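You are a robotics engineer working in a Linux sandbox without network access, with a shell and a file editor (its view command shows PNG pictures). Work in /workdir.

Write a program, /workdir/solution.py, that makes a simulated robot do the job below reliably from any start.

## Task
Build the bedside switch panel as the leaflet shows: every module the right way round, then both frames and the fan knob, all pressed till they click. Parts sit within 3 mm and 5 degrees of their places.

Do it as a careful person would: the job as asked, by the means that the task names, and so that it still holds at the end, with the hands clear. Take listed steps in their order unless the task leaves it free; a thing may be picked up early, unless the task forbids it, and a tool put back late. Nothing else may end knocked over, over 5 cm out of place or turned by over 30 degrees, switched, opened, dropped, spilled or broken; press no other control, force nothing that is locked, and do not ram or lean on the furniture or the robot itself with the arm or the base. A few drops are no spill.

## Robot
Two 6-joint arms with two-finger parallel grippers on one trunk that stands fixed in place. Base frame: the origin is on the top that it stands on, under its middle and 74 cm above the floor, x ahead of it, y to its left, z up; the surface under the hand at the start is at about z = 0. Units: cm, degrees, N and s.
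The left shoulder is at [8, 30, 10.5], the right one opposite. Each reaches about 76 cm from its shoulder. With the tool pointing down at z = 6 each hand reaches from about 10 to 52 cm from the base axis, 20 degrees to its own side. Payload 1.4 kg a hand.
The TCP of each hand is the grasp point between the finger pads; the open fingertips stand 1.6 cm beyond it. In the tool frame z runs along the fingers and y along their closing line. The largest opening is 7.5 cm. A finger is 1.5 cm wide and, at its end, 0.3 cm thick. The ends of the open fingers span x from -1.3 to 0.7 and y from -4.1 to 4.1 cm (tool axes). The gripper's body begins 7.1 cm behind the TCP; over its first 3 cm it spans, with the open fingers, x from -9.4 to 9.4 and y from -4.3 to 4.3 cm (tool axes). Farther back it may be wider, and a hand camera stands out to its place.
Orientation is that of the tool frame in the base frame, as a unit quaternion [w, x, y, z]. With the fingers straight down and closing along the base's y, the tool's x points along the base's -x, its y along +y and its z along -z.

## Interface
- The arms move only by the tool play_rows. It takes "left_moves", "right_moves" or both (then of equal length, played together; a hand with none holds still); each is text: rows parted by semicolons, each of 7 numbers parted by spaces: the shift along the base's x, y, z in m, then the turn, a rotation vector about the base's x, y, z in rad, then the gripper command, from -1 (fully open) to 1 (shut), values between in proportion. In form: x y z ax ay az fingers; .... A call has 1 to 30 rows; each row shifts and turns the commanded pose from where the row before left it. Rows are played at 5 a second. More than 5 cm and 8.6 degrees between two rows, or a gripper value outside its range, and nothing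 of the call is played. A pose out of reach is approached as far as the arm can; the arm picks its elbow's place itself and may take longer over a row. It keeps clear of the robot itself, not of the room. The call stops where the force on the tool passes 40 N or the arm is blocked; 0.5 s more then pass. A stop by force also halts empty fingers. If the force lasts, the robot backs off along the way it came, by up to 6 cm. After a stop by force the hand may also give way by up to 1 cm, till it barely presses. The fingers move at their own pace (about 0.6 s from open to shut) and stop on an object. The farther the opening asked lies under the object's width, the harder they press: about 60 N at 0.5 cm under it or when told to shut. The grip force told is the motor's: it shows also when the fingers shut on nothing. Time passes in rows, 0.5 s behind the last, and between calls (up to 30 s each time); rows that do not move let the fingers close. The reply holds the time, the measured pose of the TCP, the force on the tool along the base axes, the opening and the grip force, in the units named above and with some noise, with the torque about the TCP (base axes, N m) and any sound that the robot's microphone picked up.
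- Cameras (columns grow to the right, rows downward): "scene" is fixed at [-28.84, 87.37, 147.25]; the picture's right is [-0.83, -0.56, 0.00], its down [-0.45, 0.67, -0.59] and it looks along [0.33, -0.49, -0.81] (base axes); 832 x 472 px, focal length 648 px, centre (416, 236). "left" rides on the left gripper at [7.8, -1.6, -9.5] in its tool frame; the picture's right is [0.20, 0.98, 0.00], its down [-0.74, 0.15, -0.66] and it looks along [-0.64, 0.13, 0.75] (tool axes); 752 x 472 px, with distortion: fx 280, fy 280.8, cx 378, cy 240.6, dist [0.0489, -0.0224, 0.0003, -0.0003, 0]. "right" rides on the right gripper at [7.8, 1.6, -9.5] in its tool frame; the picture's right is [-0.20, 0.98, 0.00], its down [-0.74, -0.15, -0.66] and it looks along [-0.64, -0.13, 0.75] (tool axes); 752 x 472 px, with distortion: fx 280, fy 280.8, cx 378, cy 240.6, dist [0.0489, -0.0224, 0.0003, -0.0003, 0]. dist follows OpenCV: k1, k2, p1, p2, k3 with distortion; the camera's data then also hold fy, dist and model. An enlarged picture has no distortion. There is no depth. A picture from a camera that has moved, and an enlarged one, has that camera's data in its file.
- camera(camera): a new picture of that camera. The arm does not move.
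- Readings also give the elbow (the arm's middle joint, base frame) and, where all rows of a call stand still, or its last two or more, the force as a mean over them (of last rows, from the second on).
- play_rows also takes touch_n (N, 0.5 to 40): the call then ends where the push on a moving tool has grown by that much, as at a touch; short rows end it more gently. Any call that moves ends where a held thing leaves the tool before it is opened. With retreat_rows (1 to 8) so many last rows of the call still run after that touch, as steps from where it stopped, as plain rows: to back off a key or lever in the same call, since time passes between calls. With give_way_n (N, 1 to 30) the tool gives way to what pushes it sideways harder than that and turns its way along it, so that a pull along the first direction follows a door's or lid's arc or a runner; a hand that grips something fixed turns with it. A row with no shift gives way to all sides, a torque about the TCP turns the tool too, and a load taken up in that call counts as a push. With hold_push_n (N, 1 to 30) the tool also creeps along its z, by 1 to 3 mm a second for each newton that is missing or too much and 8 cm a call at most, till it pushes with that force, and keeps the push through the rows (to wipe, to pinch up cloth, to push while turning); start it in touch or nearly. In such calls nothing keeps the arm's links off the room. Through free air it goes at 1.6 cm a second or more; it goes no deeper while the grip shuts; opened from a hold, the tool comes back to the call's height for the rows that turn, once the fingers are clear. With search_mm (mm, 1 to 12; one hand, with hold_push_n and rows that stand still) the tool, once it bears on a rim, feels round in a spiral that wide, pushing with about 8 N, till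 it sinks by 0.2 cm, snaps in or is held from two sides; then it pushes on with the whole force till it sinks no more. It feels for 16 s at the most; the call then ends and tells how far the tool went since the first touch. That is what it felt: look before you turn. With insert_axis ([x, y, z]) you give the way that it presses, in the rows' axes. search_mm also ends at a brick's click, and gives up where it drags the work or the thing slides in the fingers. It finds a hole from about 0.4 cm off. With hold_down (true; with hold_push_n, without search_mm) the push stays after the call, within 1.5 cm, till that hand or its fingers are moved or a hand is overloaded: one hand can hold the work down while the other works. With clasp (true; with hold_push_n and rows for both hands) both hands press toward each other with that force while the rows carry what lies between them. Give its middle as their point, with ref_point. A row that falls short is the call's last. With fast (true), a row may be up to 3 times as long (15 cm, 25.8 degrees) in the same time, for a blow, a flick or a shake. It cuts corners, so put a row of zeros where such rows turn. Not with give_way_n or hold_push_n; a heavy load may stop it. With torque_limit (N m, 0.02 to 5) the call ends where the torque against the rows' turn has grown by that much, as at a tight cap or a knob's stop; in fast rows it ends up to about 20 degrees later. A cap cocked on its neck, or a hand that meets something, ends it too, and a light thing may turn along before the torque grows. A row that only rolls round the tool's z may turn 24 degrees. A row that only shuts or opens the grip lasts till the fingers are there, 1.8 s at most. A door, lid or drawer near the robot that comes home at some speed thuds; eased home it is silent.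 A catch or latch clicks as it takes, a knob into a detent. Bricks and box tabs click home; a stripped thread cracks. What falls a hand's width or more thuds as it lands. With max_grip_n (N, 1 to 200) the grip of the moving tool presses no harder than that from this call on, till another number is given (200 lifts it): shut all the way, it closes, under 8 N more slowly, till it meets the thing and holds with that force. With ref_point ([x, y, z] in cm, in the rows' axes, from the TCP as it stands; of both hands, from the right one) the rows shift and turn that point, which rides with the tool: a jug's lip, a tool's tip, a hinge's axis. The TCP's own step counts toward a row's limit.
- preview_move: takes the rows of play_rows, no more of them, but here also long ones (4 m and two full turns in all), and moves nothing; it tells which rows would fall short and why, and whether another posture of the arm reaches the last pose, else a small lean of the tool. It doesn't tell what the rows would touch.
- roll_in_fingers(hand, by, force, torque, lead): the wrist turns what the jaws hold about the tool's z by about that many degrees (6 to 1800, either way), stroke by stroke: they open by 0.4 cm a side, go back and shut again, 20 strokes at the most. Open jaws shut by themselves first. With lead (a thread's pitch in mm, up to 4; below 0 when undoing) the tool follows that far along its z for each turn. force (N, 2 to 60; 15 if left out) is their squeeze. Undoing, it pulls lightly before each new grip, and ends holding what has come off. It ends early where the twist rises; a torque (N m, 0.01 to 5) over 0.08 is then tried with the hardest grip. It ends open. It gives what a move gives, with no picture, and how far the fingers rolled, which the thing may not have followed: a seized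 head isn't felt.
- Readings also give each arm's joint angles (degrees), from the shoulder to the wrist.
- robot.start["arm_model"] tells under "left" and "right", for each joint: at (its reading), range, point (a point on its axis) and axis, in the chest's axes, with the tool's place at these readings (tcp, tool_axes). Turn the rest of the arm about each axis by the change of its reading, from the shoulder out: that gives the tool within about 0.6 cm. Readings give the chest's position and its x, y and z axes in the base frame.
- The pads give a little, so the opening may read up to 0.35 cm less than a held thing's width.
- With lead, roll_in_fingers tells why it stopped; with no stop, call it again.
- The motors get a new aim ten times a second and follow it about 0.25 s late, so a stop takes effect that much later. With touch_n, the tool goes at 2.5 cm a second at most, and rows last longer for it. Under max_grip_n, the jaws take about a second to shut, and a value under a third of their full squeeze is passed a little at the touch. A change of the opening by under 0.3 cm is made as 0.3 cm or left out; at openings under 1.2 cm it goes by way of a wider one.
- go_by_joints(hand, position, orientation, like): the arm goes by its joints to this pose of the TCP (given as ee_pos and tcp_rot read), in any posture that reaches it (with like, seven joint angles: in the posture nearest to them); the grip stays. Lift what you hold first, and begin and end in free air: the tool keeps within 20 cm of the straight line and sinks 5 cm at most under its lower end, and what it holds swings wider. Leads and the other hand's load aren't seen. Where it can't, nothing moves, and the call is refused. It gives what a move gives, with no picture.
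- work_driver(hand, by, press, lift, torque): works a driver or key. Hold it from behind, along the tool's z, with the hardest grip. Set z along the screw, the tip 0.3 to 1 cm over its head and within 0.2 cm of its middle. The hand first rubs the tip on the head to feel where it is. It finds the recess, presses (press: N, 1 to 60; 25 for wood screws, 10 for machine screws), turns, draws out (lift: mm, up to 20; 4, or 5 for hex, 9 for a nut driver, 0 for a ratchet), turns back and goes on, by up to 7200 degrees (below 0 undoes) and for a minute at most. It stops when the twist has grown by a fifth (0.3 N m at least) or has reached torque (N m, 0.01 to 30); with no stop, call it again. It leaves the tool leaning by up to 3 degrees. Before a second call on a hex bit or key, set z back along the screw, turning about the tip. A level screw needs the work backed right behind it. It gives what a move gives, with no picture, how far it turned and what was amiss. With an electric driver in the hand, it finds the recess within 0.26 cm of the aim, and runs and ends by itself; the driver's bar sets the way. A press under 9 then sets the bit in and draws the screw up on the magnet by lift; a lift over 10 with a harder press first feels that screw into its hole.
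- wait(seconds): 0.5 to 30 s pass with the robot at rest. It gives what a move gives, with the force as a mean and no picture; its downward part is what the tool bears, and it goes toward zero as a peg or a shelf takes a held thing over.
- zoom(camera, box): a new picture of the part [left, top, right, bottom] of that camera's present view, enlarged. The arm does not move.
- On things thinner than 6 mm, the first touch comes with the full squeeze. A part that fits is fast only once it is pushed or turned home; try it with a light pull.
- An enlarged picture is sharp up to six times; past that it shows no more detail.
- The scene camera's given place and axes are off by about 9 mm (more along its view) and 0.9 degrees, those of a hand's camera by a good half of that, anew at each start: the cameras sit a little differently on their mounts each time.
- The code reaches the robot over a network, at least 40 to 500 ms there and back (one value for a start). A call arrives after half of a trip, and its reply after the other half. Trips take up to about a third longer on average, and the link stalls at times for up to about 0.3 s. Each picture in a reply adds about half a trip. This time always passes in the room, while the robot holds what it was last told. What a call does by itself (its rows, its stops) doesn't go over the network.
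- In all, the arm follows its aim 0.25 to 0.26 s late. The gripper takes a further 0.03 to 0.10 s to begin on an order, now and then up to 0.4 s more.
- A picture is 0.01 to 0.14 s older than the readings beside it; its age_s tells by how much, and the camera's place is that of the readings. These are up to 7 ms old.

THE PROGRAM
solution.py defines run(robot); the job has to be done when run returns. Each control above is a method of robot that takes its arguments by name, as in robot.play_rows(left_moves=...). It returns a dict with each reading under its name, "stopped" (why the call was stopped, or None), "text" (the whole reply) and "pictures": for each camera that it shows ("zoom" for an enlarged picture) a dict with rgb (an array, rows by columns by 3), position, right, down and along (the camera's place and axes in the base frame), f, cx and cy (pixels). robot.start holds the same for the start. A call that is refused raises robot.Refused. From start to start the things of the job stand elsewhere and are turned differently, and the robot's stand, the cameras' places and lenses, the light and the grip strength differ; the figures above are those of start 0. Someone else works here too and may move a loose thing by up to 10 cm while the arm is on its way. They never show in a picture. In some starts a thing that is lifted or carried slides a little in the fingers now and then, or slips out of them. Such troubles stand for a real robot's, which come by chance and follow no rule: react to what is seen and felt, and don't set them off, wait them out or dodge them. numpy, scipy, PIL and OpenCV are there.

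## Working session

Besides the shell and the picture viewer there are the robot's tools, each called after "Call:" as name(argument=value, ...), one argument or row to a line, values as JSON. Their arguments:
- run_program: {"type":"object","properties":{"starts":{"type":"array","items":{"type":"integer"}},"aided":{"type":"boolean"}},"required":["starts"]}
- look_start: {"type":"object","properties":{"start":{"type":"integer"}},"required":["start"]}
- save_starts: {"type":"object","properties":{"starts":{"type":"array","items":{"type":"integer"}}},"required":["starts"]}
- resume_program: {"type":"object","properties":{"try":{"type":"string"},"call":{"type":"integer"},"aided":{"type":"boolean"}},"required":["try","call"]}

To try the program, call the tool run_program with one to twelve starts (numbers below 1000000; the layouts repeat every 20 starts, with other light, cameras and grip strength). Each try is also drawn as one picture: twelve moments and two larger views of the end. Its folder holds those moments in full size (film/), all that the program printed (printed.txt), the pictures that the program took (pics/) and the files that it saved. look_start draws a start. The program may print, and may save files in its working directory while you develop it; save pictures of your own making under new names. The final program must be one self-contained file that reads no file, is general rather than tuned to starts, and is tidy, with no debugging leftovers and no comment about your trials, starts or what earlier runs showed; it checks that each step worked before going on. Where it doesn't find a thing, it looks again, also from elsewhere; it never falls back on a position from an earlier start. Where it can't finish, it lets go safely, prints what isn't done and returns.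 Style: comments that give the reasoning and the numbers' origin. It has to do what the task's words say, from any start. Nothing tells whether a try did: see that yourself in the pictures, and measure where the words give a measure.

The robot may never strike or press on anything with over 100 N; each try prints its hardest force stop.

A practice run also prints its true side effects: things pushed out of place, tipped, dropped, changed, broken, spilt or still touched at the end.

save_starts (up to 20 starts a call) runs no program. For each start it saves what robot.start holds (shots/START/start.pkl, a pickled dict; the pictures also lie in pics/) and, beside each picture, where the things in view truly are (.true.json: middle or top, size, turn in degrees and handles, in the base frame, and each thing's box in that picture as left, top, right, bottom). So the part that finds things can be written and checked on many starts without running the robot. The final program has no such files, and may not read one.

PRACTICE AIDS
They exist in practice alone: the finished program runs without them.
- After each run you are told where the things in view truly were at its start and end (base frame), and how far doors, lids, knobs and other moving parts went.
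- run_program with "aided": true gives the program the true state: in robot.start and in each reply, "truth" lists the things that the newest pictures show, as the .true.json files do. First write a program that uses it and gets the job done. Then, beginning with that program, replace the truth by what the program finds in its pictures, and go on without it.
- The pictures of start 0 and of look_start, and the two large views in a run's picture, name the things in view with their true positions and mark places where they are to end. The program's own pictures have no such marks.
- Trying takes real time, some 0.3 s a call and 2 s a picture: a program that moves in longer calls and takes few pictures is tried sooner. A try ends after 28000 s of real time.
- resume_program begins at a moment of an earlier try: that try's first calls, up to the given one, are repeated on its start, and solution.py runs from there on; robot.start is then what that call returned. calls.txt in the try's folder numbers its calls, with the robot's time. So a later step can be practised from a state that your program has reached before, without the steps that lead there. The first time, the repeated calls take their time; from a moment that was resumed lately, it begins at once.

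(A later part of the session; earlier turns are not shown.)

View /workdir/tmp/extra0.png

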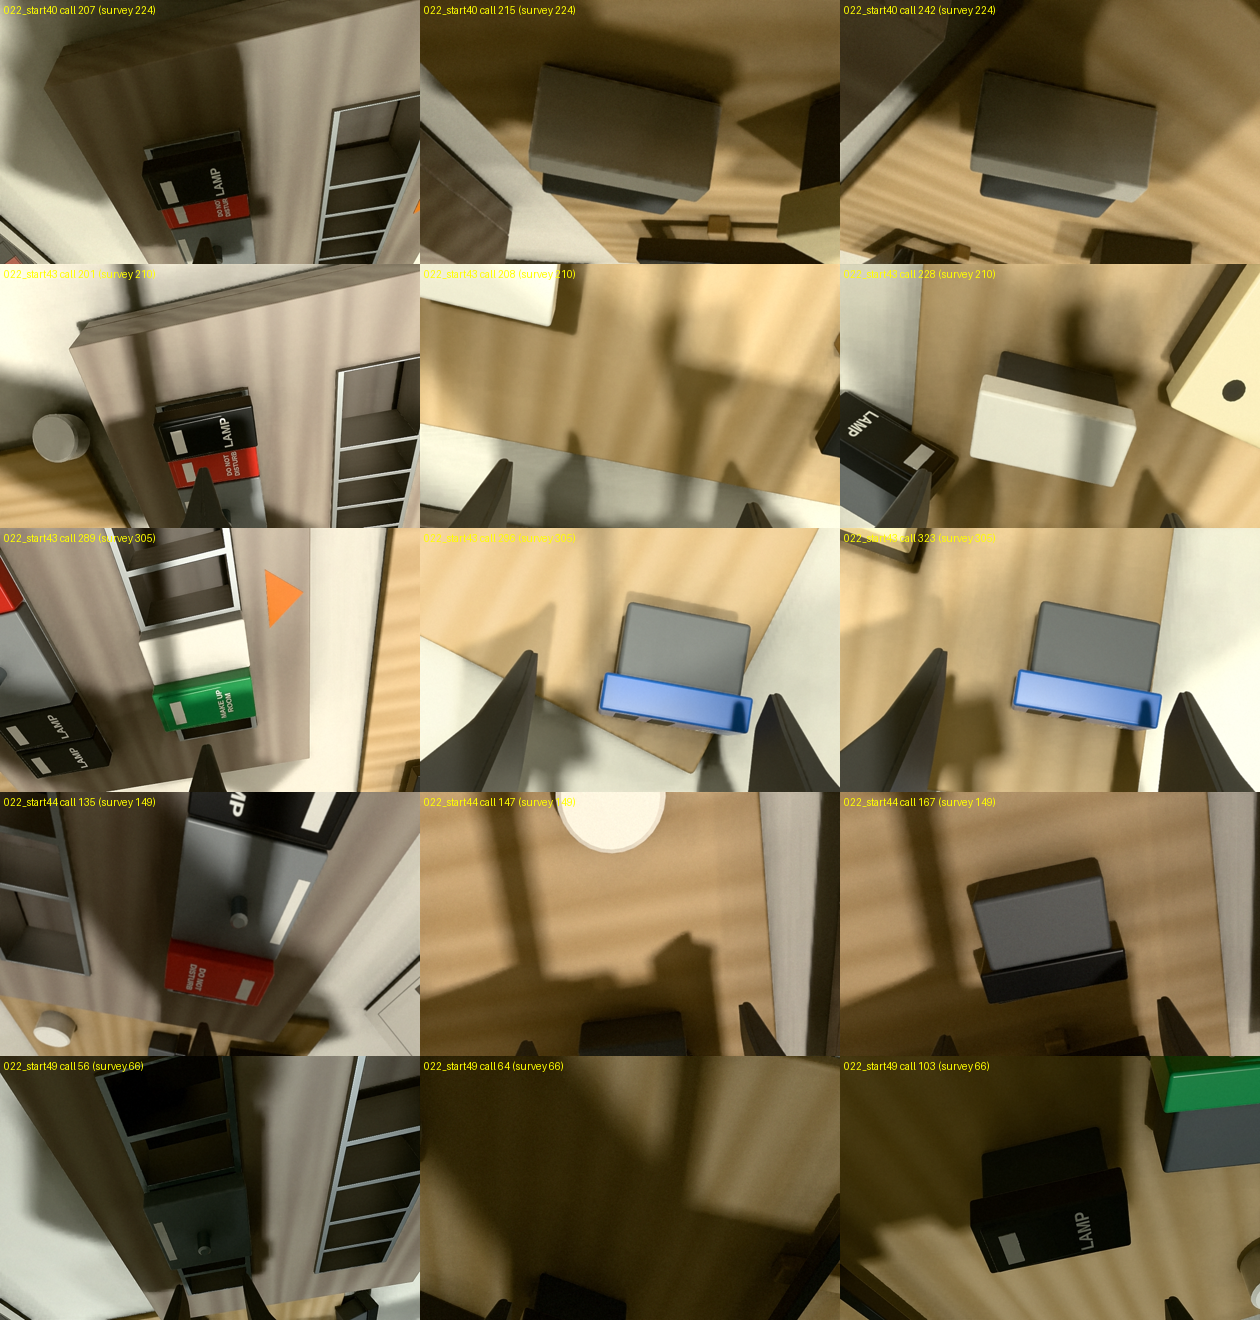

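View /workdir/tmp/extra1.png

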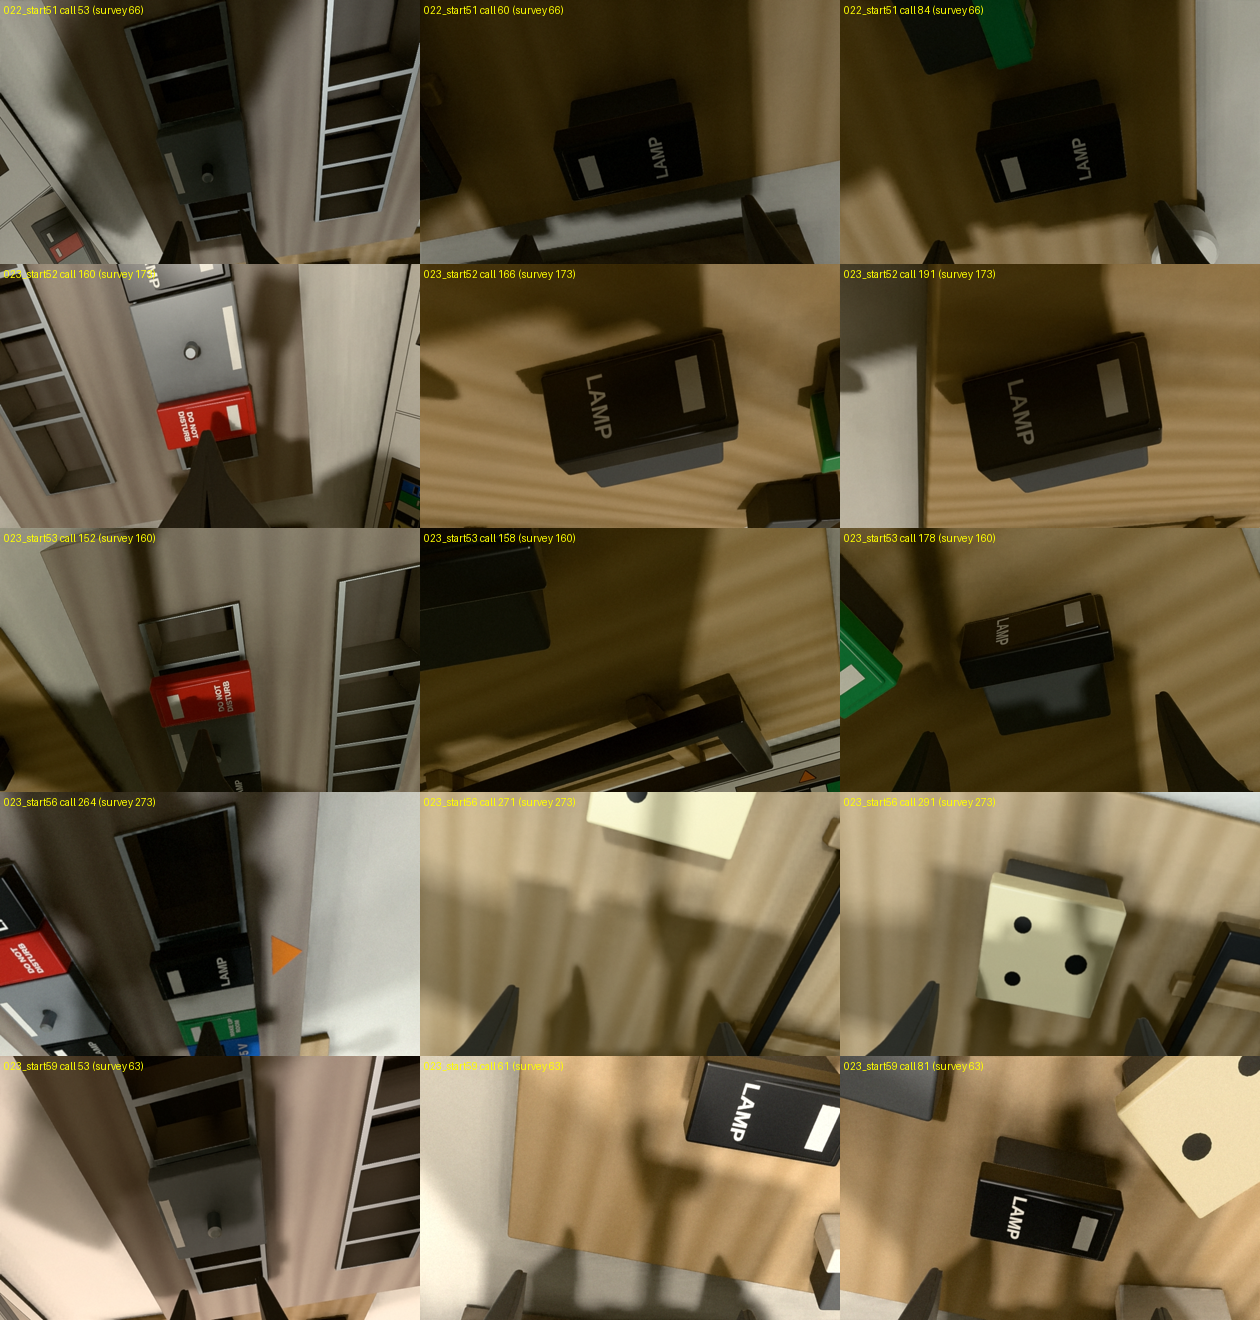

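```bash
cd /workdir; sed -n 420,800p solution.py
```

```text
    # A thin line, such as a rocker's outline, has one colour on both sides; a millimetre further out tells.
    at, millimetre = np.arange(2, len(steps) - 2), max(1, round(0.1 * np.median(scale)))
    ratio = np.min([(np.log(profile.take(at + k, 1, mode="clip") / profile.take(at - k, 1, mode="clip")) ** 2).sum(-1)
                    for k in (1, millimetre)], axis=0)
    strength = peak * ratio / (ratio + 0.25 ** 2)
    best = np.argsort(-strength, axis=1)[:, :3]
    return np.take_along_axis(offsets, best, 1), np.take_along_axis(strength, best, 1), slopes, scale


class Fit:
    """A pose found by `fit`: how well it matches (0 to 1), on how many points, how firmly."""

    def __init__(self, T, score=0.0, count=0, information=np.zeros((6, 6))):
        self.T, self.score, self.count, self.information = T, score, count, information
        # For choosing between poses: one that shows fewer edges is not better for that. Chance alone scores 0.3.
        self.evidence = count * (score - 0.3)


def fit(shape, T, views, others, reaches, slack):
    """Moves a shape from the pose T till its edges lie on the pictures' edges.

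    Each round searches as far as the next of `reaches` (cm). `slack` is how far the pose is
    expected to be off, as a covariance of its six numbers.
    """
    thing, stiffness = Thing(shape, T), inv(slack)
    for reach in reaches:
        sights = [(view, edges_in_sight(view, thing, others)) for view in views]
        found = [probe(view, thing, index, reach) for view, index in sights if len(index) > 3]
        if not found:
            return Fit(T)
        offsets, strength, slopes, scale = (np.concatenate(part) for part in zip(*found))
        strayed, x = gap(T, thing.T), np.zeros(6)
        for part in (0.5, 0.35, 0.25):
            width = np.maximum(part * reach * scale, 0.6)[:, None]
            pull = strength * np.exp(-0.5 * ((offsets - (slopes @ x)[:, None]) / width) ** 2)
            total = pull.sum(1) + 1e-9
            aim = (pull * offsets).sum(1) / total
            weighted = slopes.T * (total / (total + 0.3) / width[:, 0] ** 2)
            information = weighted @ slopes
            x = np.linalg.solve(information + stiffness, weighted @ aim - stiffness @ strayed)
        thing.T = thing.T @ nudge(x)
    width = np.maximum(0.06 * scale, 0.8)[:, None]
    match = (strength * np.exp(-0.5 * ((offsets - (slopes @ x)[:, None]) / width) ** 2)).max(1)
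    return Fit(thing.T, match.mean(), len(match), information)


def slack_of(T, along, up, tilt, turn):
    """The covariance for a thing that lies on a level face: cm along and up, degrees of tilt and turn."""
    axes = np.kron(np.eye(2), T[:3, :3])
    return axes.T @ np.diag(np.square([along, along, up, tilt, tilt, turn])) @ axes


def plan_view(views, area, z, cell, feature):
    """A feature of the pictures, laid on the plane at height z and averaged over the views."""
    xs, ys = (np.arange(low, high, cell) for low, high in zip(*area))
    points = np.stack([*np.meshgrid(xs, ys, indexing="ij"), np.full((len(xs), len(ys)), z)], -1).astype(np.float32)
    field, total = 0.0, 0.0
    for view in views:
        pixels, ray = view.project(points), view.T[:3, 3] - points
        # A view counts by how finely it shows the cell: in full from about 20 cm, looking down.
        weight = np.minimum(1, 20 * ray[..., Z] / (ray ** 2).sum(-1))
        weight *= cv2.erode(view.sample(pixels, view.clear, cv2.BORDER_CONSTANT), np.ones((3, 3)))
        field = field + weight * feature(np.log(view.sample(pixels) / view.white))
        total = total + weight
    return field / (total + 0.15)


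def edginess(plan):
    """Each cell's edge as a complex number of twice its direction's angle, so that both signs of a
    step add up over the views, while grain, moving shadows and edges at other heights cancel out."""
    plan = cv2.GaussianBlur(plan, (0, 0), 0.6)
    slope = np.gradient(plan, axis=0) + 1j * np.gradient(plan, axis=1)
    return -(slope ** 2).sum(-1) / ((np.abs(slope) ** 2).sum(-1) + 0.1 ** 2)


def woodiness(plan):
    """Over 0 on the boards, whose red is more than 1.5 times their blue."""
    return np.clip((plan[..., 0] - plan[..., 2] - 0.4) / 0.15, -0.7, 1)


def best_matches(field, area, cell, points, directions, yaws, count):
    """The level poses at which a pattern of points best matches a field; with `directions`, of edges."""
    size = [fft.next_fast_len(n + int(np.abs(points[:, :2]).max() * 1.5 / cell)) for n in field.shape]
    spectrum = fft.fft2(field.astype(np.complex64), size)
    scores = np.empty((len(yaws), *field.shape), np.float32)
    for k, yaw in enumerate(yaws):
        pattern = np.zeros(size, np.complex64)
        cells = np.round(apply(spin(Z, yaw), points)[:, :2] / cell).astype(int)
        np.add.at(pattern, tuple(cells.T), 1 if directions is None else np.exp(2j * np.radians(directions + yaw)))
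        scores[k] = fft.ifft2(spectrum * np.conj(fft.fft2(pattern))).real[:field.shape[0], :field.shape[1]]
    peaks = np.argwhere([here == cv2.dilate(scores[[k - 1, k, (k + 1) % len(yaws)]].max(0), np.ones((7, 7)))
                         for k, here in enumerate(scores)])
    peaks = peaks[np.argsort(-scores[tuple(peaks.T)])[:count]]
    return [shift(area[0][X] + i * cell, area[0][Y] + j * cell) @ spin(Z, yaws[k]) for k, i, j in peaks]


def search(shape, rest, views, area, yaws, cell, count):
    """The likeliest poses of a shape that lies as in `rest`, by the edges of its top."""
    points, along = apply(rest, shape.points), shape.along @ rest[:3, :3].T
    top = (np.abs(along[:, Z]) < 0.2) & (points[:, Z] > points[:, Z].max() - 0.5)
    field = ndimage.gaussian_filter(plan_view(views, area, points[top, Z].mean(), cell, edginess), 1.0)
    return [T @ rest for T in best_matches(field, area, cell, points[top], heading(along[top]), yaws, count)]


def search_turns(shape, turns, views, centre, count):
    """The likeliest poses of a shape that lies in any of the turns, with its middle within 3 cm of a point.

    In each view the shape's edges are slid over a plane that faces the camera; the views' matches are
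    then added up along their lines of sight.
    """
    cell = 0.2
    size = fft.next_fast_len(int(2 * (shape.radius + 3.5) / cell))
    places = centre + np.mgrid[-3:3.1:0.3, -3:3.1:0.3, -2.1:2.2:0.3].reshape(3, -1).T
    grid = (np.moveaxis(np.indices((size, size)), 0, -1) - size // 2) * cell
    planes = []
    for view in views:
        eye = view.T[:3, 3]
        axes = np.linalg.svd([centre - eye])[2][1:]
        pixels = view.project(centre + grid @ axes)
        clear = cv2.erode(view.sample(pixels, view.clear, cv2.BORDER_CONSTANT)[..., 0], np.ones((3, 3)))
        field = ndimage.gaussian_filter(edginess(np.log(view.sample(pixels))) * clear, 1.0)
        planes.append((eye, axes, fft.fft2(field.astype(np.complex64))))

    def onto(points, eye, axes):
        ray = points - eye
        return ray @ axes.T * ((centre - eye) @ (centre - eye) / (ray @ (centre - eye)))[..., None] / cell

    best = []
    for chunk in np.array_split(turns, len(turns) * size ** 2 // 500000 + 1):
        points, scores = centre + apply(chunk, shape.points - shape.middle), 0
        for eye, axes, spectrum in planes:
            facing = np.tensordot((eye - centre) @ chunk[:, :3, :3], shape.normals, (1, 2)) > 0
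            shown = np.where(shape.rounded, facing[..., 0] != facing[..., 1], facing.any(-1))
            cells = onto(points, eye, axes)
            run = (onto(points + 0.1 * apply(chunk, shape.along), eye, axes) - cells) @ [1, 1j]
            weight = shown * run ** 2 / (abs(run) + 1e-6)  # an edge that is foreshortened counts the less
            pattern = np.zeros((len(chunk), size, size), np.complex64)
            i, j = np.moveaxis(np.round(cells).astype(int) % size, -1, 0)
            np.add.at(pattern, (np.arange(len(chunk))[:, None], i, j), weight / abs(weight).sum(1, keepdims=True))
            i, j = (np.round(onto(places, eye, axes)).astype(int).T + size // 2) % size
            scores = scores + fft.ifft2(spectrum * np.conj(fft.fft2(pattern))).real[:, i, j]
        best += zip(scores.max(1), shift(*places[scores.argmax(1)].T) @ chunk @ shift(*-shape.middle))
    poses = []
    for _, T in sorted(best, key=lambda option: -option[0]):
        # A fit draws in from about a centimetre, so one of several poses that near each other is enough.
        if len(poses) < count and all(abs(apply(T - other, shape.corners)).max() > 1.2 for other in poses):
            poses.append(T)
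    return poses


# ---------------------------------------------------------------- where the hands truly are

class Calibration:
    """What parts an arm's readings from the truth: an offset and a sag in each joint, the place of
    the arm's root, and the camera's seat on the hand."""

    # Spreads of the offsets (degrees), the root (cm) and of the turn that the fingers leave open in the
    # seat (degrees). The robot's description has the hand up to 6 degrees off but only some millimetres,
    # so the large offsets are in the wrist.
    SPREAD = np.array([0.7, 0.6, 0.6, 3.0, 1.5, 3.0] + [0.3, 0.3, 0.5] + [0.3] * 3)
    SAG = np.array([0, 0.05, 0.08, 0.5, 0.5, 0.5])  # degrees per N m, fitted to looks from all over the reach

    def __init__(self, hand, start, told_seat):
        self.hand, self.start, self.told_seat, self.finger_seat = hand, start, told_seat, told_seat
        self.white, self.blur = None, None
        self.set_errors(np.zeros(len(self.SPREAD)))

    def set_errors(self, errors):
        self.errors, self.seat = errors, nudge(np.r_[0, 0, 0, errors[9:]]) @ self.finger_seat
        # The root is counted from where it would leave the hand's first position true.
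        q = inverse(self.hand, self.start)
        self.root = shift(*(self.start - forward(self.hand, q + self.bend(q)))[:3, 3] + errors[6:9])

    def find_seat(self, views):
        """Finds the camera's seat from where the open fingers stand in its pictures."""
        for view in views:
            view.T = self.told_seat
        guesses = [shift(x, y, z) for x, y, z in itertools.product((-0.4, 0.4), repeat=3)]
        slack = np.diag(np.square([0.6] * 3 + [0.001] * 3))
        found = max((fit(OPEN_FINGERS, T, views[:3], [], (0.8, 0.5, 0.3), slack) for T in guesses),
                    key=lambda found: found.score)
        found = fit(OPEN_FINGERS, found.T, views, [], (0.3, 0.2, 0.15), slack)
        self.finger_seat = inv(found.T) @ self.told_seat
        self.set_errors(self.errors)
        return found.score

    def find_tone(self, views):
        """Measures the camera's blur, and takes the table's colour, the bulk of the bright pixels, as its white."""
        self.blur = np.median([view.blur() for view in views])
        pixels = np.concatenate([view.image[::8, ::8].reshape(-1, 3) for view in views])
        blue = pixels[:, 2]
        self.white = np.median(pixels[(blue > np.percentile(blue, 75)) & (blue < np.percentile(blue, 97))], axis=0)

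    def bend(self, q):
        return self.errors[:6] + self.SAG * weight_torques(self.hand, q)

    def true(self, read):
        """The true pose of the tool for a pose that is read."""
        q = inverse(self.hand, read)
        return self.root @ forward(self.hand, q + self.bend(q))

    def joints(self, T):
        """The joint angles that are read when the tool truly is at T."""
        q = inverse(self.hand, inv(self.root) @ T)
        return q - self.bend(q)

    def rough_joints(self, T):
        """The same without the sag: good to half a degree, and quick for many poses."""
        return inverse(self.hand, inv(self.root) @ T) - self.errors[:6]

    def camera(self, told):
        """The true pose of the camera for a pose that a picture tells."""
        return self.true(told @ inv(self.told_seat)) @ self.seat

    def prepare(self, view):
        view.sharpen(self.blur)
        view.mask_fingers(self.seat)
        view.T, view.white = self.camera(view.told), self.white
        return view


class Sighting:
    """A landmark as one view shows it: its pose from the camera, and a weight for that pose."""

    def __init__(self, view, landmark, found):
        self.view, self.landmark, self.seen = view, landmark, inv(view.T) @ found.T
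        # Play in the joints leaves each view about 0.05 cm and 0.15 degrees off on its own.
        lever = np.eye(6)
        lever[:3, 3:] = np.radians(np.cross(np.eye(3), inv(self.seen)[:3, 3]))
        play = lever @ np.diag(np.square([0.05] * 3 + [0.15] * 3)) @ lever.T
        values, vectors = np.linalg.eigh(inv(inv(found.information + 1e-6 * np.eye(6)) + play))
        self.weight = np.sqrt(np.abs(values))[:, None] * vectors.T


def adjust(calibrations, sightings):
    """Finds the arms' errors and the landmarks' places on the table that best explain all sightings.

    Gives each sighting's misfit, in units of its own spread.
    """
    landmarks = list(dict.fromkeys(sighting.landmark for sighting in sightings))
    places, size = [landmark.T for landmark in landmarks], len(Calibration.SPREAD)
    told = np.array([sighting.view.told for sighting in sightings])
    seen = np.array([sighting.seen for sighting in sightings])
    weights = np.array([sighting.weight for sighting in sightings])
    hands = np.array([sighting.view.hand for sighting in sightings])

    def misfits(x):
        cameras = told.copy()
        for calibration, errors in zip(calibrations, x[:2 * size].reshape(2, size)):
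            calibration.set_errors(errors * Calibration.SPREAD)
            mine = hands == calibration.hand
            cameras[mine] = calibration.camera(told[mine])
        for landmark, place, (ahead, left, turn) in zip(landmarks, places, x[2 * size:].reshape(-1, 3)):
            landmark.T = place @ shift(ahead, left) @ spin(Z, turn)
        gaps = gap(cameras @ seen, np.array([sighting.landmark.T for sighting in sightings]))
        return (weights @ gaps[..., None])[..., 0]

    def residuals(x):
        errors = misfits(x)
        # A sighting that is far off is a wrong one, and is given ever less say.
        errors /= (1 + (errors ** 2).sum(1, keepdims=True) / 16) ** 0.25
        return np.r_[errors.ravel(), x[:2 * size], x[2 * size:] / 10]

    start = np.concatenate([c.errors / Calibration.SPREAD for c in calibrations] + [np.zeros(3 * len(landmarks))])
    return np.linalg.norm(misfits(least_squares(residuals, start, ftol=1e-4).x), axis=1)


def level(T, z):
    """The pose T laid flat at height z."""
    return shift(*T[:2, 3], z) @ spin(Z, heading(T[:3, X]))


def best_fit(shape, poses, views, others, reaches, spreads):
    fits = [fit(shape, T, views, others, reaches, slack_of(T, *spreads)) for T in poses]
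    return max(fits, key=lambda found: found.score * min(1, found.count / 60))


def find_panel(view, hints):
    """The empty panel in one view whose camera may still be 2 cm and 6 degrees off."""
    reaches, spreads = (1.5, 1.0, 0.7, 0.5, 0.3, 0.2, 0.2), (2.0, 1.5, 5.0, 4.0)
    poses = search(PANEL, shift(z=PANEL_TOP), [view], ((10, -25), (50, 25)), np.arange(0, 360, 4.0), 0.25, 10)
    best = best_fit(PANEL, poses + hints, [view], [], reaches, spreads)
    # The slots repeat, so a fit can lock a pitch off, or half a turn.
    for _ in range(2):
        poses = [best.T @ spin(Z, turn) @ shift(step * PITCH, rise)
                 for turn in (0, 180) for step, rise in ((0, 0), (-1, 0), (1, 0), (0, -0.7), (0, 0.7))]
        best = max(best, best_fit(PANEL, poses, [view], [], reaches, spreads), key=lambda found: found.score)
    return best


def near(views, point, distance=40.0):
    return [view for view in views if np.linalg.norm(view.T[:3, 3] - point) < distance]


def find_board(views, hand, panel):
    """The board on one hand's side: roughly by its wood, then by its edges."""
    area = ((8, 0), (58, 52)) if hand == "left" else ((8, -52), (58, 0))
    mine = [view for view in views if view.hand == hand]
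    wood = plan_view(mine, area, BOARD_TOP, 0.4, woodiness)
    inside = np.mgrid[-10.9:11:0.2, -12.9:13:0.2, 0:1].reshape(3, -1).T
    flat = best_matches(wood, area, 0.4, inside, None, np.arange(-180, 0, 3.0), 1)[0]
    poses = [flat @ shift(x, y, BOARD_TOP) for x in (-0.6, 0, 0.6) for y in (-0.6, 0, 0.6)]
    found = best_fit(BOARD, poses, mine, [panel], (0.8, 0.5, 0.3, 0.3), (1.0, 0.05, 0.1, 2.0))
    return Thing(BOARD, level(found.T, BOARD_TOP), "board")


def calibrate(calibrations, views):
    """Calibrates both arms on the panel and the boards. Gives these, or None if the views disagree."""
    def settle(sightings):
        misfits = adjust(list(calibrations.values()), sightings)
        for view in views:
            view.T = calibrations[view.hand].camera(view.told)
        return misfits

    def sight(landmarks, reaches, spreads):
        fits = [(view, mark, fit(mark.shape, mark.T, [view], [other for other in landmarks if other is not mark],
                                 reaches, slack_of(mark.T, *spreads)))
                for mark in landmarks for view in near(views, mark.middle)]
        return [Sighting(view, mark, found) for view, mark, found in fits
                if found.count > 45 and found.score > (0.55 if mark.shape is PANEL else 0.45)]

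    for hand, calibration in calibrations.items():
        mine = [view for view in views if view.hand == hand]
        calibration.find_seat(mine)
        calibration.find_tone(mine)
        for view in mine:
            calibration.prepare(view)
    # Views of the panel are tried till each hand has one that leaves no doubt.
    first, best = {}, dict.fromkeys(SIDE, 0.55)
    for view in sorted(views, key=lambda view: np.hypot(*(view.T[:2, 3] - (15, 0)))):
        if best[view.hand] < 0.78:
            found = find_panel(view, [found.T for _, found in first.values()])
            if found.score > best[view.hand] and found.count > 170:
                first[view.hand], best[view.hand] = (view, found), found.score
    if len(first) < 2:
        return None
    panel = Thing(PANEL, level(first["left"][1].T, PANEL_TOP), "panel")
    settle([Sighting(view, panel, found) for view, found in first.values()])
    settle(sight([panel], (0.8, 0.6, 0.4, 0.3, 0.2), (0.7, 0.5, 1.5, 1.5)))
    landmarks = [panel] + [find_board(views, hand, panel) for hand in SIDE]
    settle(sight(landmarks, (0.5, 0.3, 0.2), (0.3, 0.2, 0.7, 0.7)))
    sightings = sight(landmarks, (0.3, 0.2), (0.2, 0.15, 0.5, 0.5))
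    misfits = settle(sightings)
    agreed = [s.view.hand for s, misfit in zip(sightings, misfits) if s.landmark is panel and misfit < 6]
    return landmarks if min(agreed.count(hand) for hand in SIDE) >= 3 else None


# ---------------------------------------------------------------- finding the parts

class Kind:
    """A kind of part: its shape, the colour of its cap and the marks on its face.

    A colour is three logarithms against the table's white: brightness, red over blue, and green
    over these two. A mark is x, y, width, length, and how much lighter it is than the face.
    """

    def __init__(self, shape, colour, marks=(), turns=(0, 180)):
        self.shape, self.colour, self.marks, self.turns = shape, np.array(colour), marks, turns


# Colours and marks are measured in close pictures of the parts.
SWITCH_MARKS = [(0, 1.43, 1.25, 0.56, 1.0), (0, -0.9, 1.5, 0.55, 0.3)]
QUARTERS = (0, 90, 180, 270)
KINDS = {
    "lamp": Kind(SINGLE, (-2.0, 0.12, 0.06), SWITCH_MARKS),
    "privacy": Kind(SINGLE, (-1.15, 1.75, -0.45), SWITCH_MARKS),
    "service": Kind(SINGLE, (-1.05, -0.72, 0.97), SWITCH_MARKS),
    "charger": Kind(SINGLE, (-0.85, -1.8, 0.25), [(0, 1.44, 1.55, 0.7, -1.0), (0, 0.32, 1.55, 0.7, -1.0),
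                                                  (0, -1.2, 1.2, 0.55, 0.4)]),
    "blank": Kind(SINGLE, (0.0, 0.0, 0.0)),
    "socket": Kind(SOCKET, (-0.15, 0.24, 0.07), [(0, 1.12, 0.7, 0.7, -1.0), (-1.06, -1.0, 0.53, 0.53, -1.0),
                                                 (1.06, -1.0, 0.53, 0.53, -1.0)], QUARTERS),
    "regulator": Kind(REGULATOR, (-0.5, -0.1, 0.0), [(0, 1.9, 2.65, 0.42, 1.0)], QUARTERS),
    "frame": Kind(FRAME, (-2.0, 0.3, 0.08)),
    "knob": Kind(KNOB, (0.0, 0.0, 0.0), turns=range(0, 360, 15)),
}
BODY_COLOUR = np.array([-0.85, -0.13, 0.0])
COLOUR_AXES = np.array([(1 / 3, 1 / 3, 1 / 3), (1, 0, -1), (-0.5, 1, -0.5)])  # from red, green and blue


def lay(shape, turn):
```

```bash
cd /workdir; sed -n 800,1160p solution.py
```

```text
def lay(shape, turn):
    """The pose in which a shape, turned so, lies on the plane z = 0 with its middle over the origin."""
    return shift(*-apply(turn, shape.middle[None])[0, :2], -apply(turn, shape.corners)[:, Z].min()) @ turn


def ways_to_lie(shape, fallen):
    """The turns in which a shape lies still, but for half turns about its own z."""
    if shape is FRAME:
        return [np.eye(4)]
    if shape is KNOB:
        return [np.eye(4)] + [spin(Y, 90)] * fallen
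    on_side = [spin(Y, LYING)] * (fallen or shape is SINGLE)
    return [np.eye(4)] + on_side + [spin(X, ON_END), spin(Y, 180)] * fallen


def colour_on_top(thing, corners, views, others):
    """The colour of the face of one of a thing's boxes that looks up, or None if no view shows it."""
    axis = np.abs(thing.T[Z, :3]).argmax()
    ranges = [np.linspace(low + 0.25, high - 0.25, 5) for low, high in corners.T]
    ranges[axis] = corners[int(thing.T[Z, axis] > 0), axis]
    points = apply(thing.T, np.stack(np.meshgrid(*ranges), -1).reshape(-1, 3))
    samples = np.concatenate([(view.sample(view.project(points)) / view.white)[view.shows(points, [thing, *others])]
                              for view in views])
    return np.median(np.log(samples) @ COLOUR_AXES.T, axis=0) if len(samples) >= 8 else None


def colour_misfit(seen, colour):
    """How far a colour is from the expected one, in units of its spread.

    A face that mirrors the light has white added to it. One in shadow is lit by the boards alone: up to a unit
    darker, and yellower with that. The spreads are those among pictures in many kinds of light.
    """
    if seen is None:
        return 0.0
    glint = np.linspace(0, 0.8, 9)[:, None]
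    lit = np.log(np.hypot(np.exp(np.linalg.solve(COLOUR_AXES, colour)), glint)) @ COLOUR_AXES.T
    shade = np.clip(lit[:, :1] - seen[0], 0, 1.2)
    spread = (0.3, 0.1, 0.05) + abs(lit) @ [(0.05, 0, 0), (0, 0.13, 0.04), (0, 0, 0.13)] + 0.08 * (lit[:, :1] < -1.5)
    return np.linalg.norm(np.c_[(seen - lit - shade * (-1, 0.3, 0.08)) / spread, shade, 5.5 * glint], axis=1).min()


def read_hole(knob, views, others):
    """Turns a knob's pose over if the views show its hole, a dark spot, in its top, or show none in its foot."""
    ring = spin(Z, np.arange(8) * 45.0)[:, :3, X]
    evidence = 0.0
    for view, (z, outward) in itertools.product(views, ((0, 1), (-KNOB_HEIGHT, -1))):
        eye = apply(inv(knob.T), view.T[None, :3, 3])[0]
        points = apply(knob.T, np.r_[0.12 * ring, 0.75 * ring] + z * UP)
        detail = view.focal[0] * outward * (eye[Z] - z) / (eye @ eye)
        if detail > 4 and view.shows(points, [knob, *others]).all():
            middle, around = np.log(view.sample(view.project(points))).mean(-1).reshape(2, -1)
            evidence += outward * detail * np.clip(np.percentile(around, 20) - np.median(middle) - 0.2, -0.2, 0.2)
    if evidence > 0:
        knob.T = knob.T @ shift(z=-KNOB_HEIGHT) @ spin(Y, 180)


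def read_mark(part, views, others):
    """Turns a part's pose so that its mark points along y, and notes whether that is sure."""
    kind = KINDS[part.kind]
    if part.shape is KNOB:
        read_hole(part, views, others)
    if not kind.marks:
        return
    xs, ys = np.meshgrid(*(np.linspace(-half, half, int(20 * half)) for half in part.shape.boxes[0, 1, :2] - 0.1))
    face = np.stack([xs, ys, 0 * xs], -1)  # a point to the millimetre
    evidence = np.zeros(len(kind.turns))
    for view in views:
        eye = apply(inv(part.T), view.T[None, :3, 3])[0]
        detail = view.focal[0] * eye[Z] / (eye @ eye)  # pixels per cm on the face, where it is foreshortened most
        points = apply(part.T, face.reshape(-1, 3))
        shown = view.shows(points, [part, *others]).reshape(face.shape[:2]).astype(float)
        if detail < 3 or shown.mean() < 0.6:
            continue

        def local(values):
            """Without what changes slowly, as shadows do."""
            around = ndimage.gaussian_filter(values * shown, 5) / (ndimage.gaussian_filter(shown, 5) + 1e-6)
            return (values - around) * shown

        seen = local(np.log(view.sample(view.project(points))).mean(-1).reshape(shown.shape))
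        for k, turn in enumerate(kind.turns):
            x, y, _ = np.moveaxis(apply(spin(Z, -turn), face), -1, 0)
            marks = local(sum(light * ((abs(x - mx) < width / 2) & (abs(y - my) < length / 2))
                              for mx, my, width, length, light in kind.marks))
            likeness = (seen * marks).sum() / (np.linalg.norm(seen) * np.linalg.norm(marks) + 1e-6)
            evidence[k] += min(1, detail / 10) * likeness
    second, best = np.argsort(evidence)[-2:]
    lead = evidence[best] - evidence[second]
    if lead > (0.3 if part.sure else 0.05):
        part.T, part.sure = part.T @ spin(Z, kind.turns[best]), lead > 0.3


def leaflet_foot(things):
    """How far ahead the leaflet stands: just behind the boards."""
    return min(thing.middle[X] for thing in things if thing.shape is BOARD) + 14.5


def floor_at(points, bases):
    """The height of the table, or of the board or panel on it, under each point."""
    height = np.zeros(len(points))
    for base in bases:
        inside = (np.abs(apply(inv(base.T), points)[:, :2]) < base.shape.boxes[0, 1, :2]).all(1)
        height = np.maximum(height, inside * base.T[Z, 3])
    return height


def refit(shape, T, views, others, bases, reaches, along, turn):
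    """Fits a loose part that lies about at T: flat on its floor, or else leaning over that floor's edge."""
    points = apply(T, shape.points)
    floors = floor_at(points, bases)
    found = fit(shape, T, views, others, reaches, slack_of(T, along, 0.1, 0.4, turn))
    if np.ptp(floors) > 0:
        middle = points.mean(0)
        base = max(bases, key=lambda base: floor_at(points, [base]).mean())
        out = apply(inv(base.T), middle[None])[0, :2] / base.shape.boxes[0, 1, :2]
        axis = np.abs(out).argmax()
        edge = np.cross(UP, base.T[:3, axis] * np.sign(out[axis]))
        # A part of 2 to 3 cm on a step of 0.8 cm leans by up to some 35 degrees.
        for lean in (0, 10, 20, 30):
            leaning = shift(*middle) @ nudge(np.r_[0, 0, 0, lean * edge]) @ shift(*-middle) @ T
            points = apply(leaning, shape.points)
            leaning = shift(z=(floor_at(points, bases) - points[:, Z]).max()) @ leaning
            slack = slack_of(leaning, along + 0.2, 0.3, 6, turn + 3)
            other = fit(shape, leaning, views, others, (reaches[0], *reaches), slack)
            if other.score > found.score + 0.03:
                found = other
    return found


def inside(points, thing):
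    """Whether any of the points lies in a thing."""
    local = apply(inv(thing.T), points)
    return ((local > thing.shape.boxes[:, :1]) & (local < thing.shape.boxes[:, 1:])).all(-1).any()


def overlap(a, b):
    """Whether two things would lie in each other."""
    def core(thing):
        shape = thing.shape
        return apply(thing.T, shape.points + 0.2 * (shape is not FRAME) * (shape.middle - shape.points))

    distance = np.linalg.norm(a.middle - b.middle)
    return distance < a.shape.radius + b.shape.radius and (distance < 1.5 or inside(core(a), b) or inside(core(b), a))


def colour_misfits(thing, names, views, others):
    """How badly a thing's colours go with each of the named kinds."""
    cap, body, grey = *thing.shape.boxes[:2], 0.0
    if thing.shape not in (FRAME, KNOB) and thing.T[Z, Z] < 0.7:  # a module that shows its body
        grey = colour_misfit(colour_on_top(thing, body, views, others), BODY_COLOUR)
    seen = colour_on_top(thing, cap, views, others)
    return np.hypot([3.0 if seen is None else colour_misfit(seen, KINDS[name].colour) for name in names], grey)


def agreement(thing, views, others):
    """How well a thing's edges show, each view being allowed the millimetre that it may be off."""
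    slack = np.diag(np.square([0.1] * 3 + [0.5] * 3))
    fits = [fit(thing.shape, thing.T, [view], others, (0.25,), slack) for view in views]
    return sum(found.score * found.count for found in fits) / (sum(found.count for found in fits) + 20)


def lying_flat(shape, names, views, area, known, bases, fallen):
    """Poses in which a shape may lie on a floor; with `fallen` also as only a part that fell would lie."""
    floors = [REST_TOP] * (shape is FRAME) + [0, BOARD_TOP] * (fallen or shape is not FRAME) + [PANEL_TOP] * fallen
    for turn, floor in itertools.product(ways_to_lie(shape, fallen), floors):
        span = 360 if abs(turn[Z, Z]) < 0.5 else {SOCKET: 90, KNOB: 1}.get(shape, 180)
        yaws = np.arange(0, span, 15 / shape.radius)  # steps that move its corners by a quarter of a cm
        tries = 5 + 2 * len(names)
        for T in search(shape, shift(z=floor) @ lay(shape, turn), views, area, yaws, 0.15, 120):
            thing = Thing(shape, T)
            close = near(views, thing.middle, 36)
            if (tries and close and floor in (REST_TOP, *floor_at(apply(T, shape.corners), bases))
                    and not any(overlap(thing, other) for other in known if other.shape is not BOARD or shape is FRAME)
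                    and colour_misfits(thing, names, close, known).min() < 7):
                tries -= 1
                yield refit(shape, T, close, known, bases, (0.5, 0.3, 0.2), 0.3, 4).T


def tumbled(shape, views, spots, known, bases):
    """Poses in which a shape may lie anyhow at one of the spots: leaning, on other parts or in a slot."""
    # Steps that move a corner by about half a cm; a frame is too long to come to stand on its end.
    steps = {FRAME: ((0, 180, 4), (-84, 91, 12), (-16, 17, 8)), KNOB: ((0, 360, 15), (0, 1), (0, 91, 15))}
    steps = steps.get(shape, ((0, 360, 15), (-75, 91, 15), (0, 181, 15)))
    yaws, rolls, pitches = np.meshgrid(*(np.arange(*step) for step in steps))
    turns = (spin(Z, yaws) @ spin(X, rolls) @ spin(Y, pitches)).reshape(-1, 4, 4)
    for spot in spots:
        for floor in np.unique(floor_at(spot + np.mgrid[-2:3:4, -2:3:4, 0:1].reshape(3, -1).T, bases[:1])):
            centre = np.array([*spot[:2], floor + 1.9])
            around = centre + np.mgrid[-3:4:3, -3:4:3, 0:1].reshape(3, -1).T
            close = sorted(near(views, centre, 36), key=lambda view: np.linalg.norm(view.T[:3, 3] - centre)
                           / (view.shows(around, bases).mean() + 0.01))
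            for T in search_turns(shape, turns, close[:4], centre, 10) if len(close) > 1 else ():
                for reaches, slack in (((0.7, 0.5), (0.4, 0.4, 8, 8)), ((0.5, 0.3, 0.2), (0.3, 0.3, 5, 5))):
                    T = fit(shape, T, close[:5], known, reaches, slack_of(T, *slack)).T
                # Only a module's foot can be sunk in something, and only in the panel.
                cap, corners = apply(T, shape.boxes[:1].mean(1)), apply(T, shape.corners)
                sunk = max(floor_at(corners, bases[1:]) - corners[:, Z])
                if sunk < 0.4 and not any(inside(cap, other) for other in known):
                    yield T


def find_parts(views, hands, wanted, known, bases, refuted, spots):
    """Finds as many as it can of the wanted kinds of part on these hands' sides, clear of the known things.

    Near the spots a part may have tumbled. A find counts for less each time that a close look has
    refuted one like it.
    """
    def rated(shape, T, names, known, fallen):
        thing = Thing(shape, T)
        close = near(views, thing.middle, 36)
        on_robot = min(np.hypot(*(thing.middle - arm_root(hand))[:2]) for hand in SIDE) < 7
        score = 0 if on_robot else agreement(thing, close, known)
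        for name, misfit in zip(names, colour_misfits(thing, names, close, known) if score > 0.3 else ()):
            part = Thing(KINDS[name].shape, T, name)
            doubts = sum(other.kind == name and np.linalg.norm(other.middle - part.middle) < 0.7
                         and other.T[:3, Z] @ T[:3, Z] > 0.95 for other in refuted)
            part.merit = score - 0.04 * misfit - 0.12 * doubts - 0.05 * fallen
            if part.merit > 0.25:
                read_mark(part, close, known)
                part.merit += 0.08 * part.sure
                yield part

    # The arms take things up to 54 cm to the side.
    areas = [np.sort([(2, -4 * SIDE[hand]), (leaflet_foot(bases) - 1, 54 * SIDE[hand])], axis=0) for hand in hands]
    options, sure = [], []
    for fallen in (False, True):
        lacking = list((Counter(wanted) - Counter(part.kind for part in sure)).elements())
        for shape in (FRAME, SOCKET, SINGLE, KNOB):
            names = [name for name in lacking if np.array_equal(KINDS[name].shape.boxes[0], shape.boxes[0])]
            if names:
                others = known + sure
                poses = [T for area in areas for T in lying_flat(shape, names, views, area, others, bases, fallen)]
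                poses += tumbled(shape, views, spots if fallen else (), others, bases)
                options += [part for T in poses for part in rated(shape, T, sorted(set(names)), others, fallen)]
        # Parts reach 0.4 to 0.8; grain, shadows and other things' edges about 0.25.
        parts = best_set([part for part in options if part.merit > 0.32], wanted)
        sure = [part for part in parts if part.merit > 0.45]
    return parts


def best_set(options, wanted):
    """The choice of finds with the most merit in all, none in another and no more of a kind than wanted."""
    if not options:
        return []
    limits = [([part.kind == kind for part in options], wanted.count(kind)) for kind in set(wanted)]
    limits += [([part in pair for part in options], 1) for pair in itertools.combinations(options, 2) if overlap(*pair)]
    members, most = zip(*limits)
    chosen = milp([0.25 - part.merit for part in options], integrality=1, bounds=(0, 1),
                  constraints=(np.array(members, float), 0, np.array(most))).x
    return [part for part, share in zip(options, chosen) if share > 0.5]


# ---------------------------------------------------------------- keeping clear of things

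def hand_points(opening):
    """Points on the hand in the tool's axes: near the fingertips, on the rest of it, and on the left camera.

    The outline is measured in pictures that one hand took of the other.
    """
    def slices(depths, count):
        outer = np.interp(depths, FINGER_OUTLINE[:4, Z], FINGER_OUTLINE[:4, Y])
        rear = np.interp(depths, (-5.3, -4.3, -2.6, TIP), (-9.5, -6.5, -4.6, -0.6))
        points = [(x, y, z) for z, thick, back in zip(depths, outer, rear)
                  for x in np.linspace(back, 0.6, count) for y in (0, thick)]
        return np.concatenate(both_fingers(np.array(points), opening))

    across = np.linspace(-4.3, 4.3, 7)
    rail = [(x, y, -6.3) for x in np.linspace(-9.6, 0.7, 6) for y in across] + [(-9.6, y, -8.8) for y in across]
    motor = [(x, 0, z) for x in (-7.2, -1.6) for z in (-11, -13.5, -16)]
    camera = [(x, y, z) for x, z in ((8.9, -9.3), (10.2, -10.9), (8.2, -12.6)) for y in (-2.9, -1.6, -0.3)]
    tips, roots = slices([TIP, 0.9, 0.2, -0.5, -1.2, -1.9], 3), slices([-3.0, -4.3, -5.3], 5)
    return tips, np.r_[roots, rail, motor], np.array(camera)


def room_from_robot(hand, q):
    """How far the hand stays out of the zones that the robot keeps it from, at joint angles as read.

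    The zones are capsules (two ends and a radius) fitted to what preview_move refuses, with a little to spare.
    """
    def room(points, a, b, radius):
        offset, axis = points - np.float32(a), np.float32(b) - np.float32(a)
        along = np.clip((offset * axis).sum(-1) / (axis ** 2).sum(-1), 0, 1)[..., None]
        return np.linalg.norm(offset - along * axis, axis=-1).min(-1) - radius

    shoulder, elbow, pitch, roll, tool = (T.astype(np.float32) for T in links(hand, q))
    body = np.concatenate(both_fingers(np.array([(0, 0, TIP), (-4.6, 0.6, -2.6), (-9.6, 1.3, -6.3), (-4.5, 1.3, -6.3),
                                                 (0.7, 1.3, -6.3), (-9.6, -2.0, -7.5)]), 6.0))
    body = np.concatenate([apply(tool, np.float32(body)), np.stack([pitch, roll], -3)[..., :3, 3]], -2)
    camera = apply(tool, np.float32([(8.9, -1.6 * SIDE[hand], -10.9)]))
    shoulder, behind, elbow = shoulder[..., None, :3, 3], apply(shoulder, -2 * UP[None]), elbow[..., None, :3, 3]
    rooms = [room(body, shoulder, elbow, 7.6), room(camera, behind, elbow, 6.0)]
    stand = [((-3.6, 0, 0), (-3.6, 0, 60), 11.5)]
    for y in (30, -30):
        stand += [((6, y, 0), (6, y, 10.5), 8.0), ((6, y - 7, 0), (6, y + 7, 0), 8.0)]
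    for capsule in stand:
        rooms += [room(body, *capsule), room(camera, *capsule) + 1.6]  # the camera is let nearer
    return np.min(rooms, axis=0)


class Ground:
    """How high everything on the table stands, as maps that are grown by three margins."""

    CELL, CORNER, SIZE = 0.2, np.array([-15.0, -66.0]), (450, 660)
    # Beside and above things: for the fingertips, which go by a close look; for the rest of the hand;
    # and for the wrist and forearm, which are taken as points on their axes.
    MARGINS = ((0.2, 0.1), (0.6, 0.5), (4.6, 4.6))

    def __init__(self, things):
        x, y = np.indices(self.SIZE) * self.CELL + self.CORNER[:, None, None]
        heights = np.zeros(self.SIZE, np.float32)
        # The robot's own mast and arm bases, as the scene camera shows them.
        heights[(abs(x - 6) < 4) & (abs(abs(y) - 30) < 10.5)] = 1
        heights[np.hypot(x - 6, abs(y) - 30) < 6] = 13
        heights[np.hypot(x + 3.6, y) < 7] = 60
        # The leaflet leans away at 54 degrees; a wall runs along the boards' right.
        heights = np.maximum(heights, 1.4 * (x - leaflet_foot(things)), dtype=np.float32)
        heights[y < min(thing.middle[Y] for thing in things if thing.shape is BOARD) - 36] = 60
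        for thing in things:
            for corners in apply(thing.T, thing.shape.corners).reshape(-1, 8, 3):
                cover = np.zeros(self.SIZE, np.uint8)
                cv2.fillConvexPoly(cover, cv2.convexHull(np.stack(self.cells(corners)[::-1], 1)), 1)
                heights[cover > 0] = np.maximum(heights[cover > 0], corners[:, Z].max())
        self.heights = heights
        self.maps = [cv2.dilate(heights, self.disc(beside)) + above for beside, above in self.MARGINS]

    def disc(self, radius):
        return cv2.getStructuringElement(cv2.MORPH_ELLIPSE, (2 * round(radius / self.CELL) + 1,) * 2)

    def cells(self, points):
        return tuple(np.clip((points[..., k] - self.CORNER[k]) / self.CELL + 0.5, 0, self.SIZE[k] - 1).astype(np.int32)
                     for k in (X, Y))

    def room(self, points, margin):
        """How far the lowest of the points stays over the map, for each set of points."""
        return (points[..., Z] - self.maps[margin][self.cells(points)]).min(-1)

    def room_for_hand(self, hand, T, opening):
        tips, body, camera = hand_points(opening)
        body = np.r_[body, camera * [1, SIDE[hand], 1]]
        _, elbow, pitch, roll, _ = (link[..., :3, 3] for link in links(hand, inverse(hand, T)))
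        arm = np.stack([elbow, (elbow + pitch) / 2, pitch, (pitch + roll) / 2, roll], -2)
        T = T.astype(np.float32)
        tips, body = apply(T, tips.astype(np.float32)), apply(T, body.astype(np.float32))
        across = (body[..., Y] * SIDE[hand]).min(-1) + 25  # beyond that the other arm waits
        return np.min([self.room(tips, 0), self.room(body, 1), self.room(arm, 2), across], axis=0)


# ---------------------------------------------------------------- moving an arm

class Link:
    """The robot, its latest readings, and how often a latch was heard to take (snap) and to let go (pop)."""

    def __init__(self, robot):
        self.robot, self.reading, self.snaps, self.pops = robot, robot.start, 0, 0

    def call(self, control, **arguments):
        reply = getattr(self.robot, control)(**arguments)
        heard = str(reply.get("heard"))
        self.snaps += heard.count("snap")
        self.pops += heard.count("pop")
        return reply
```

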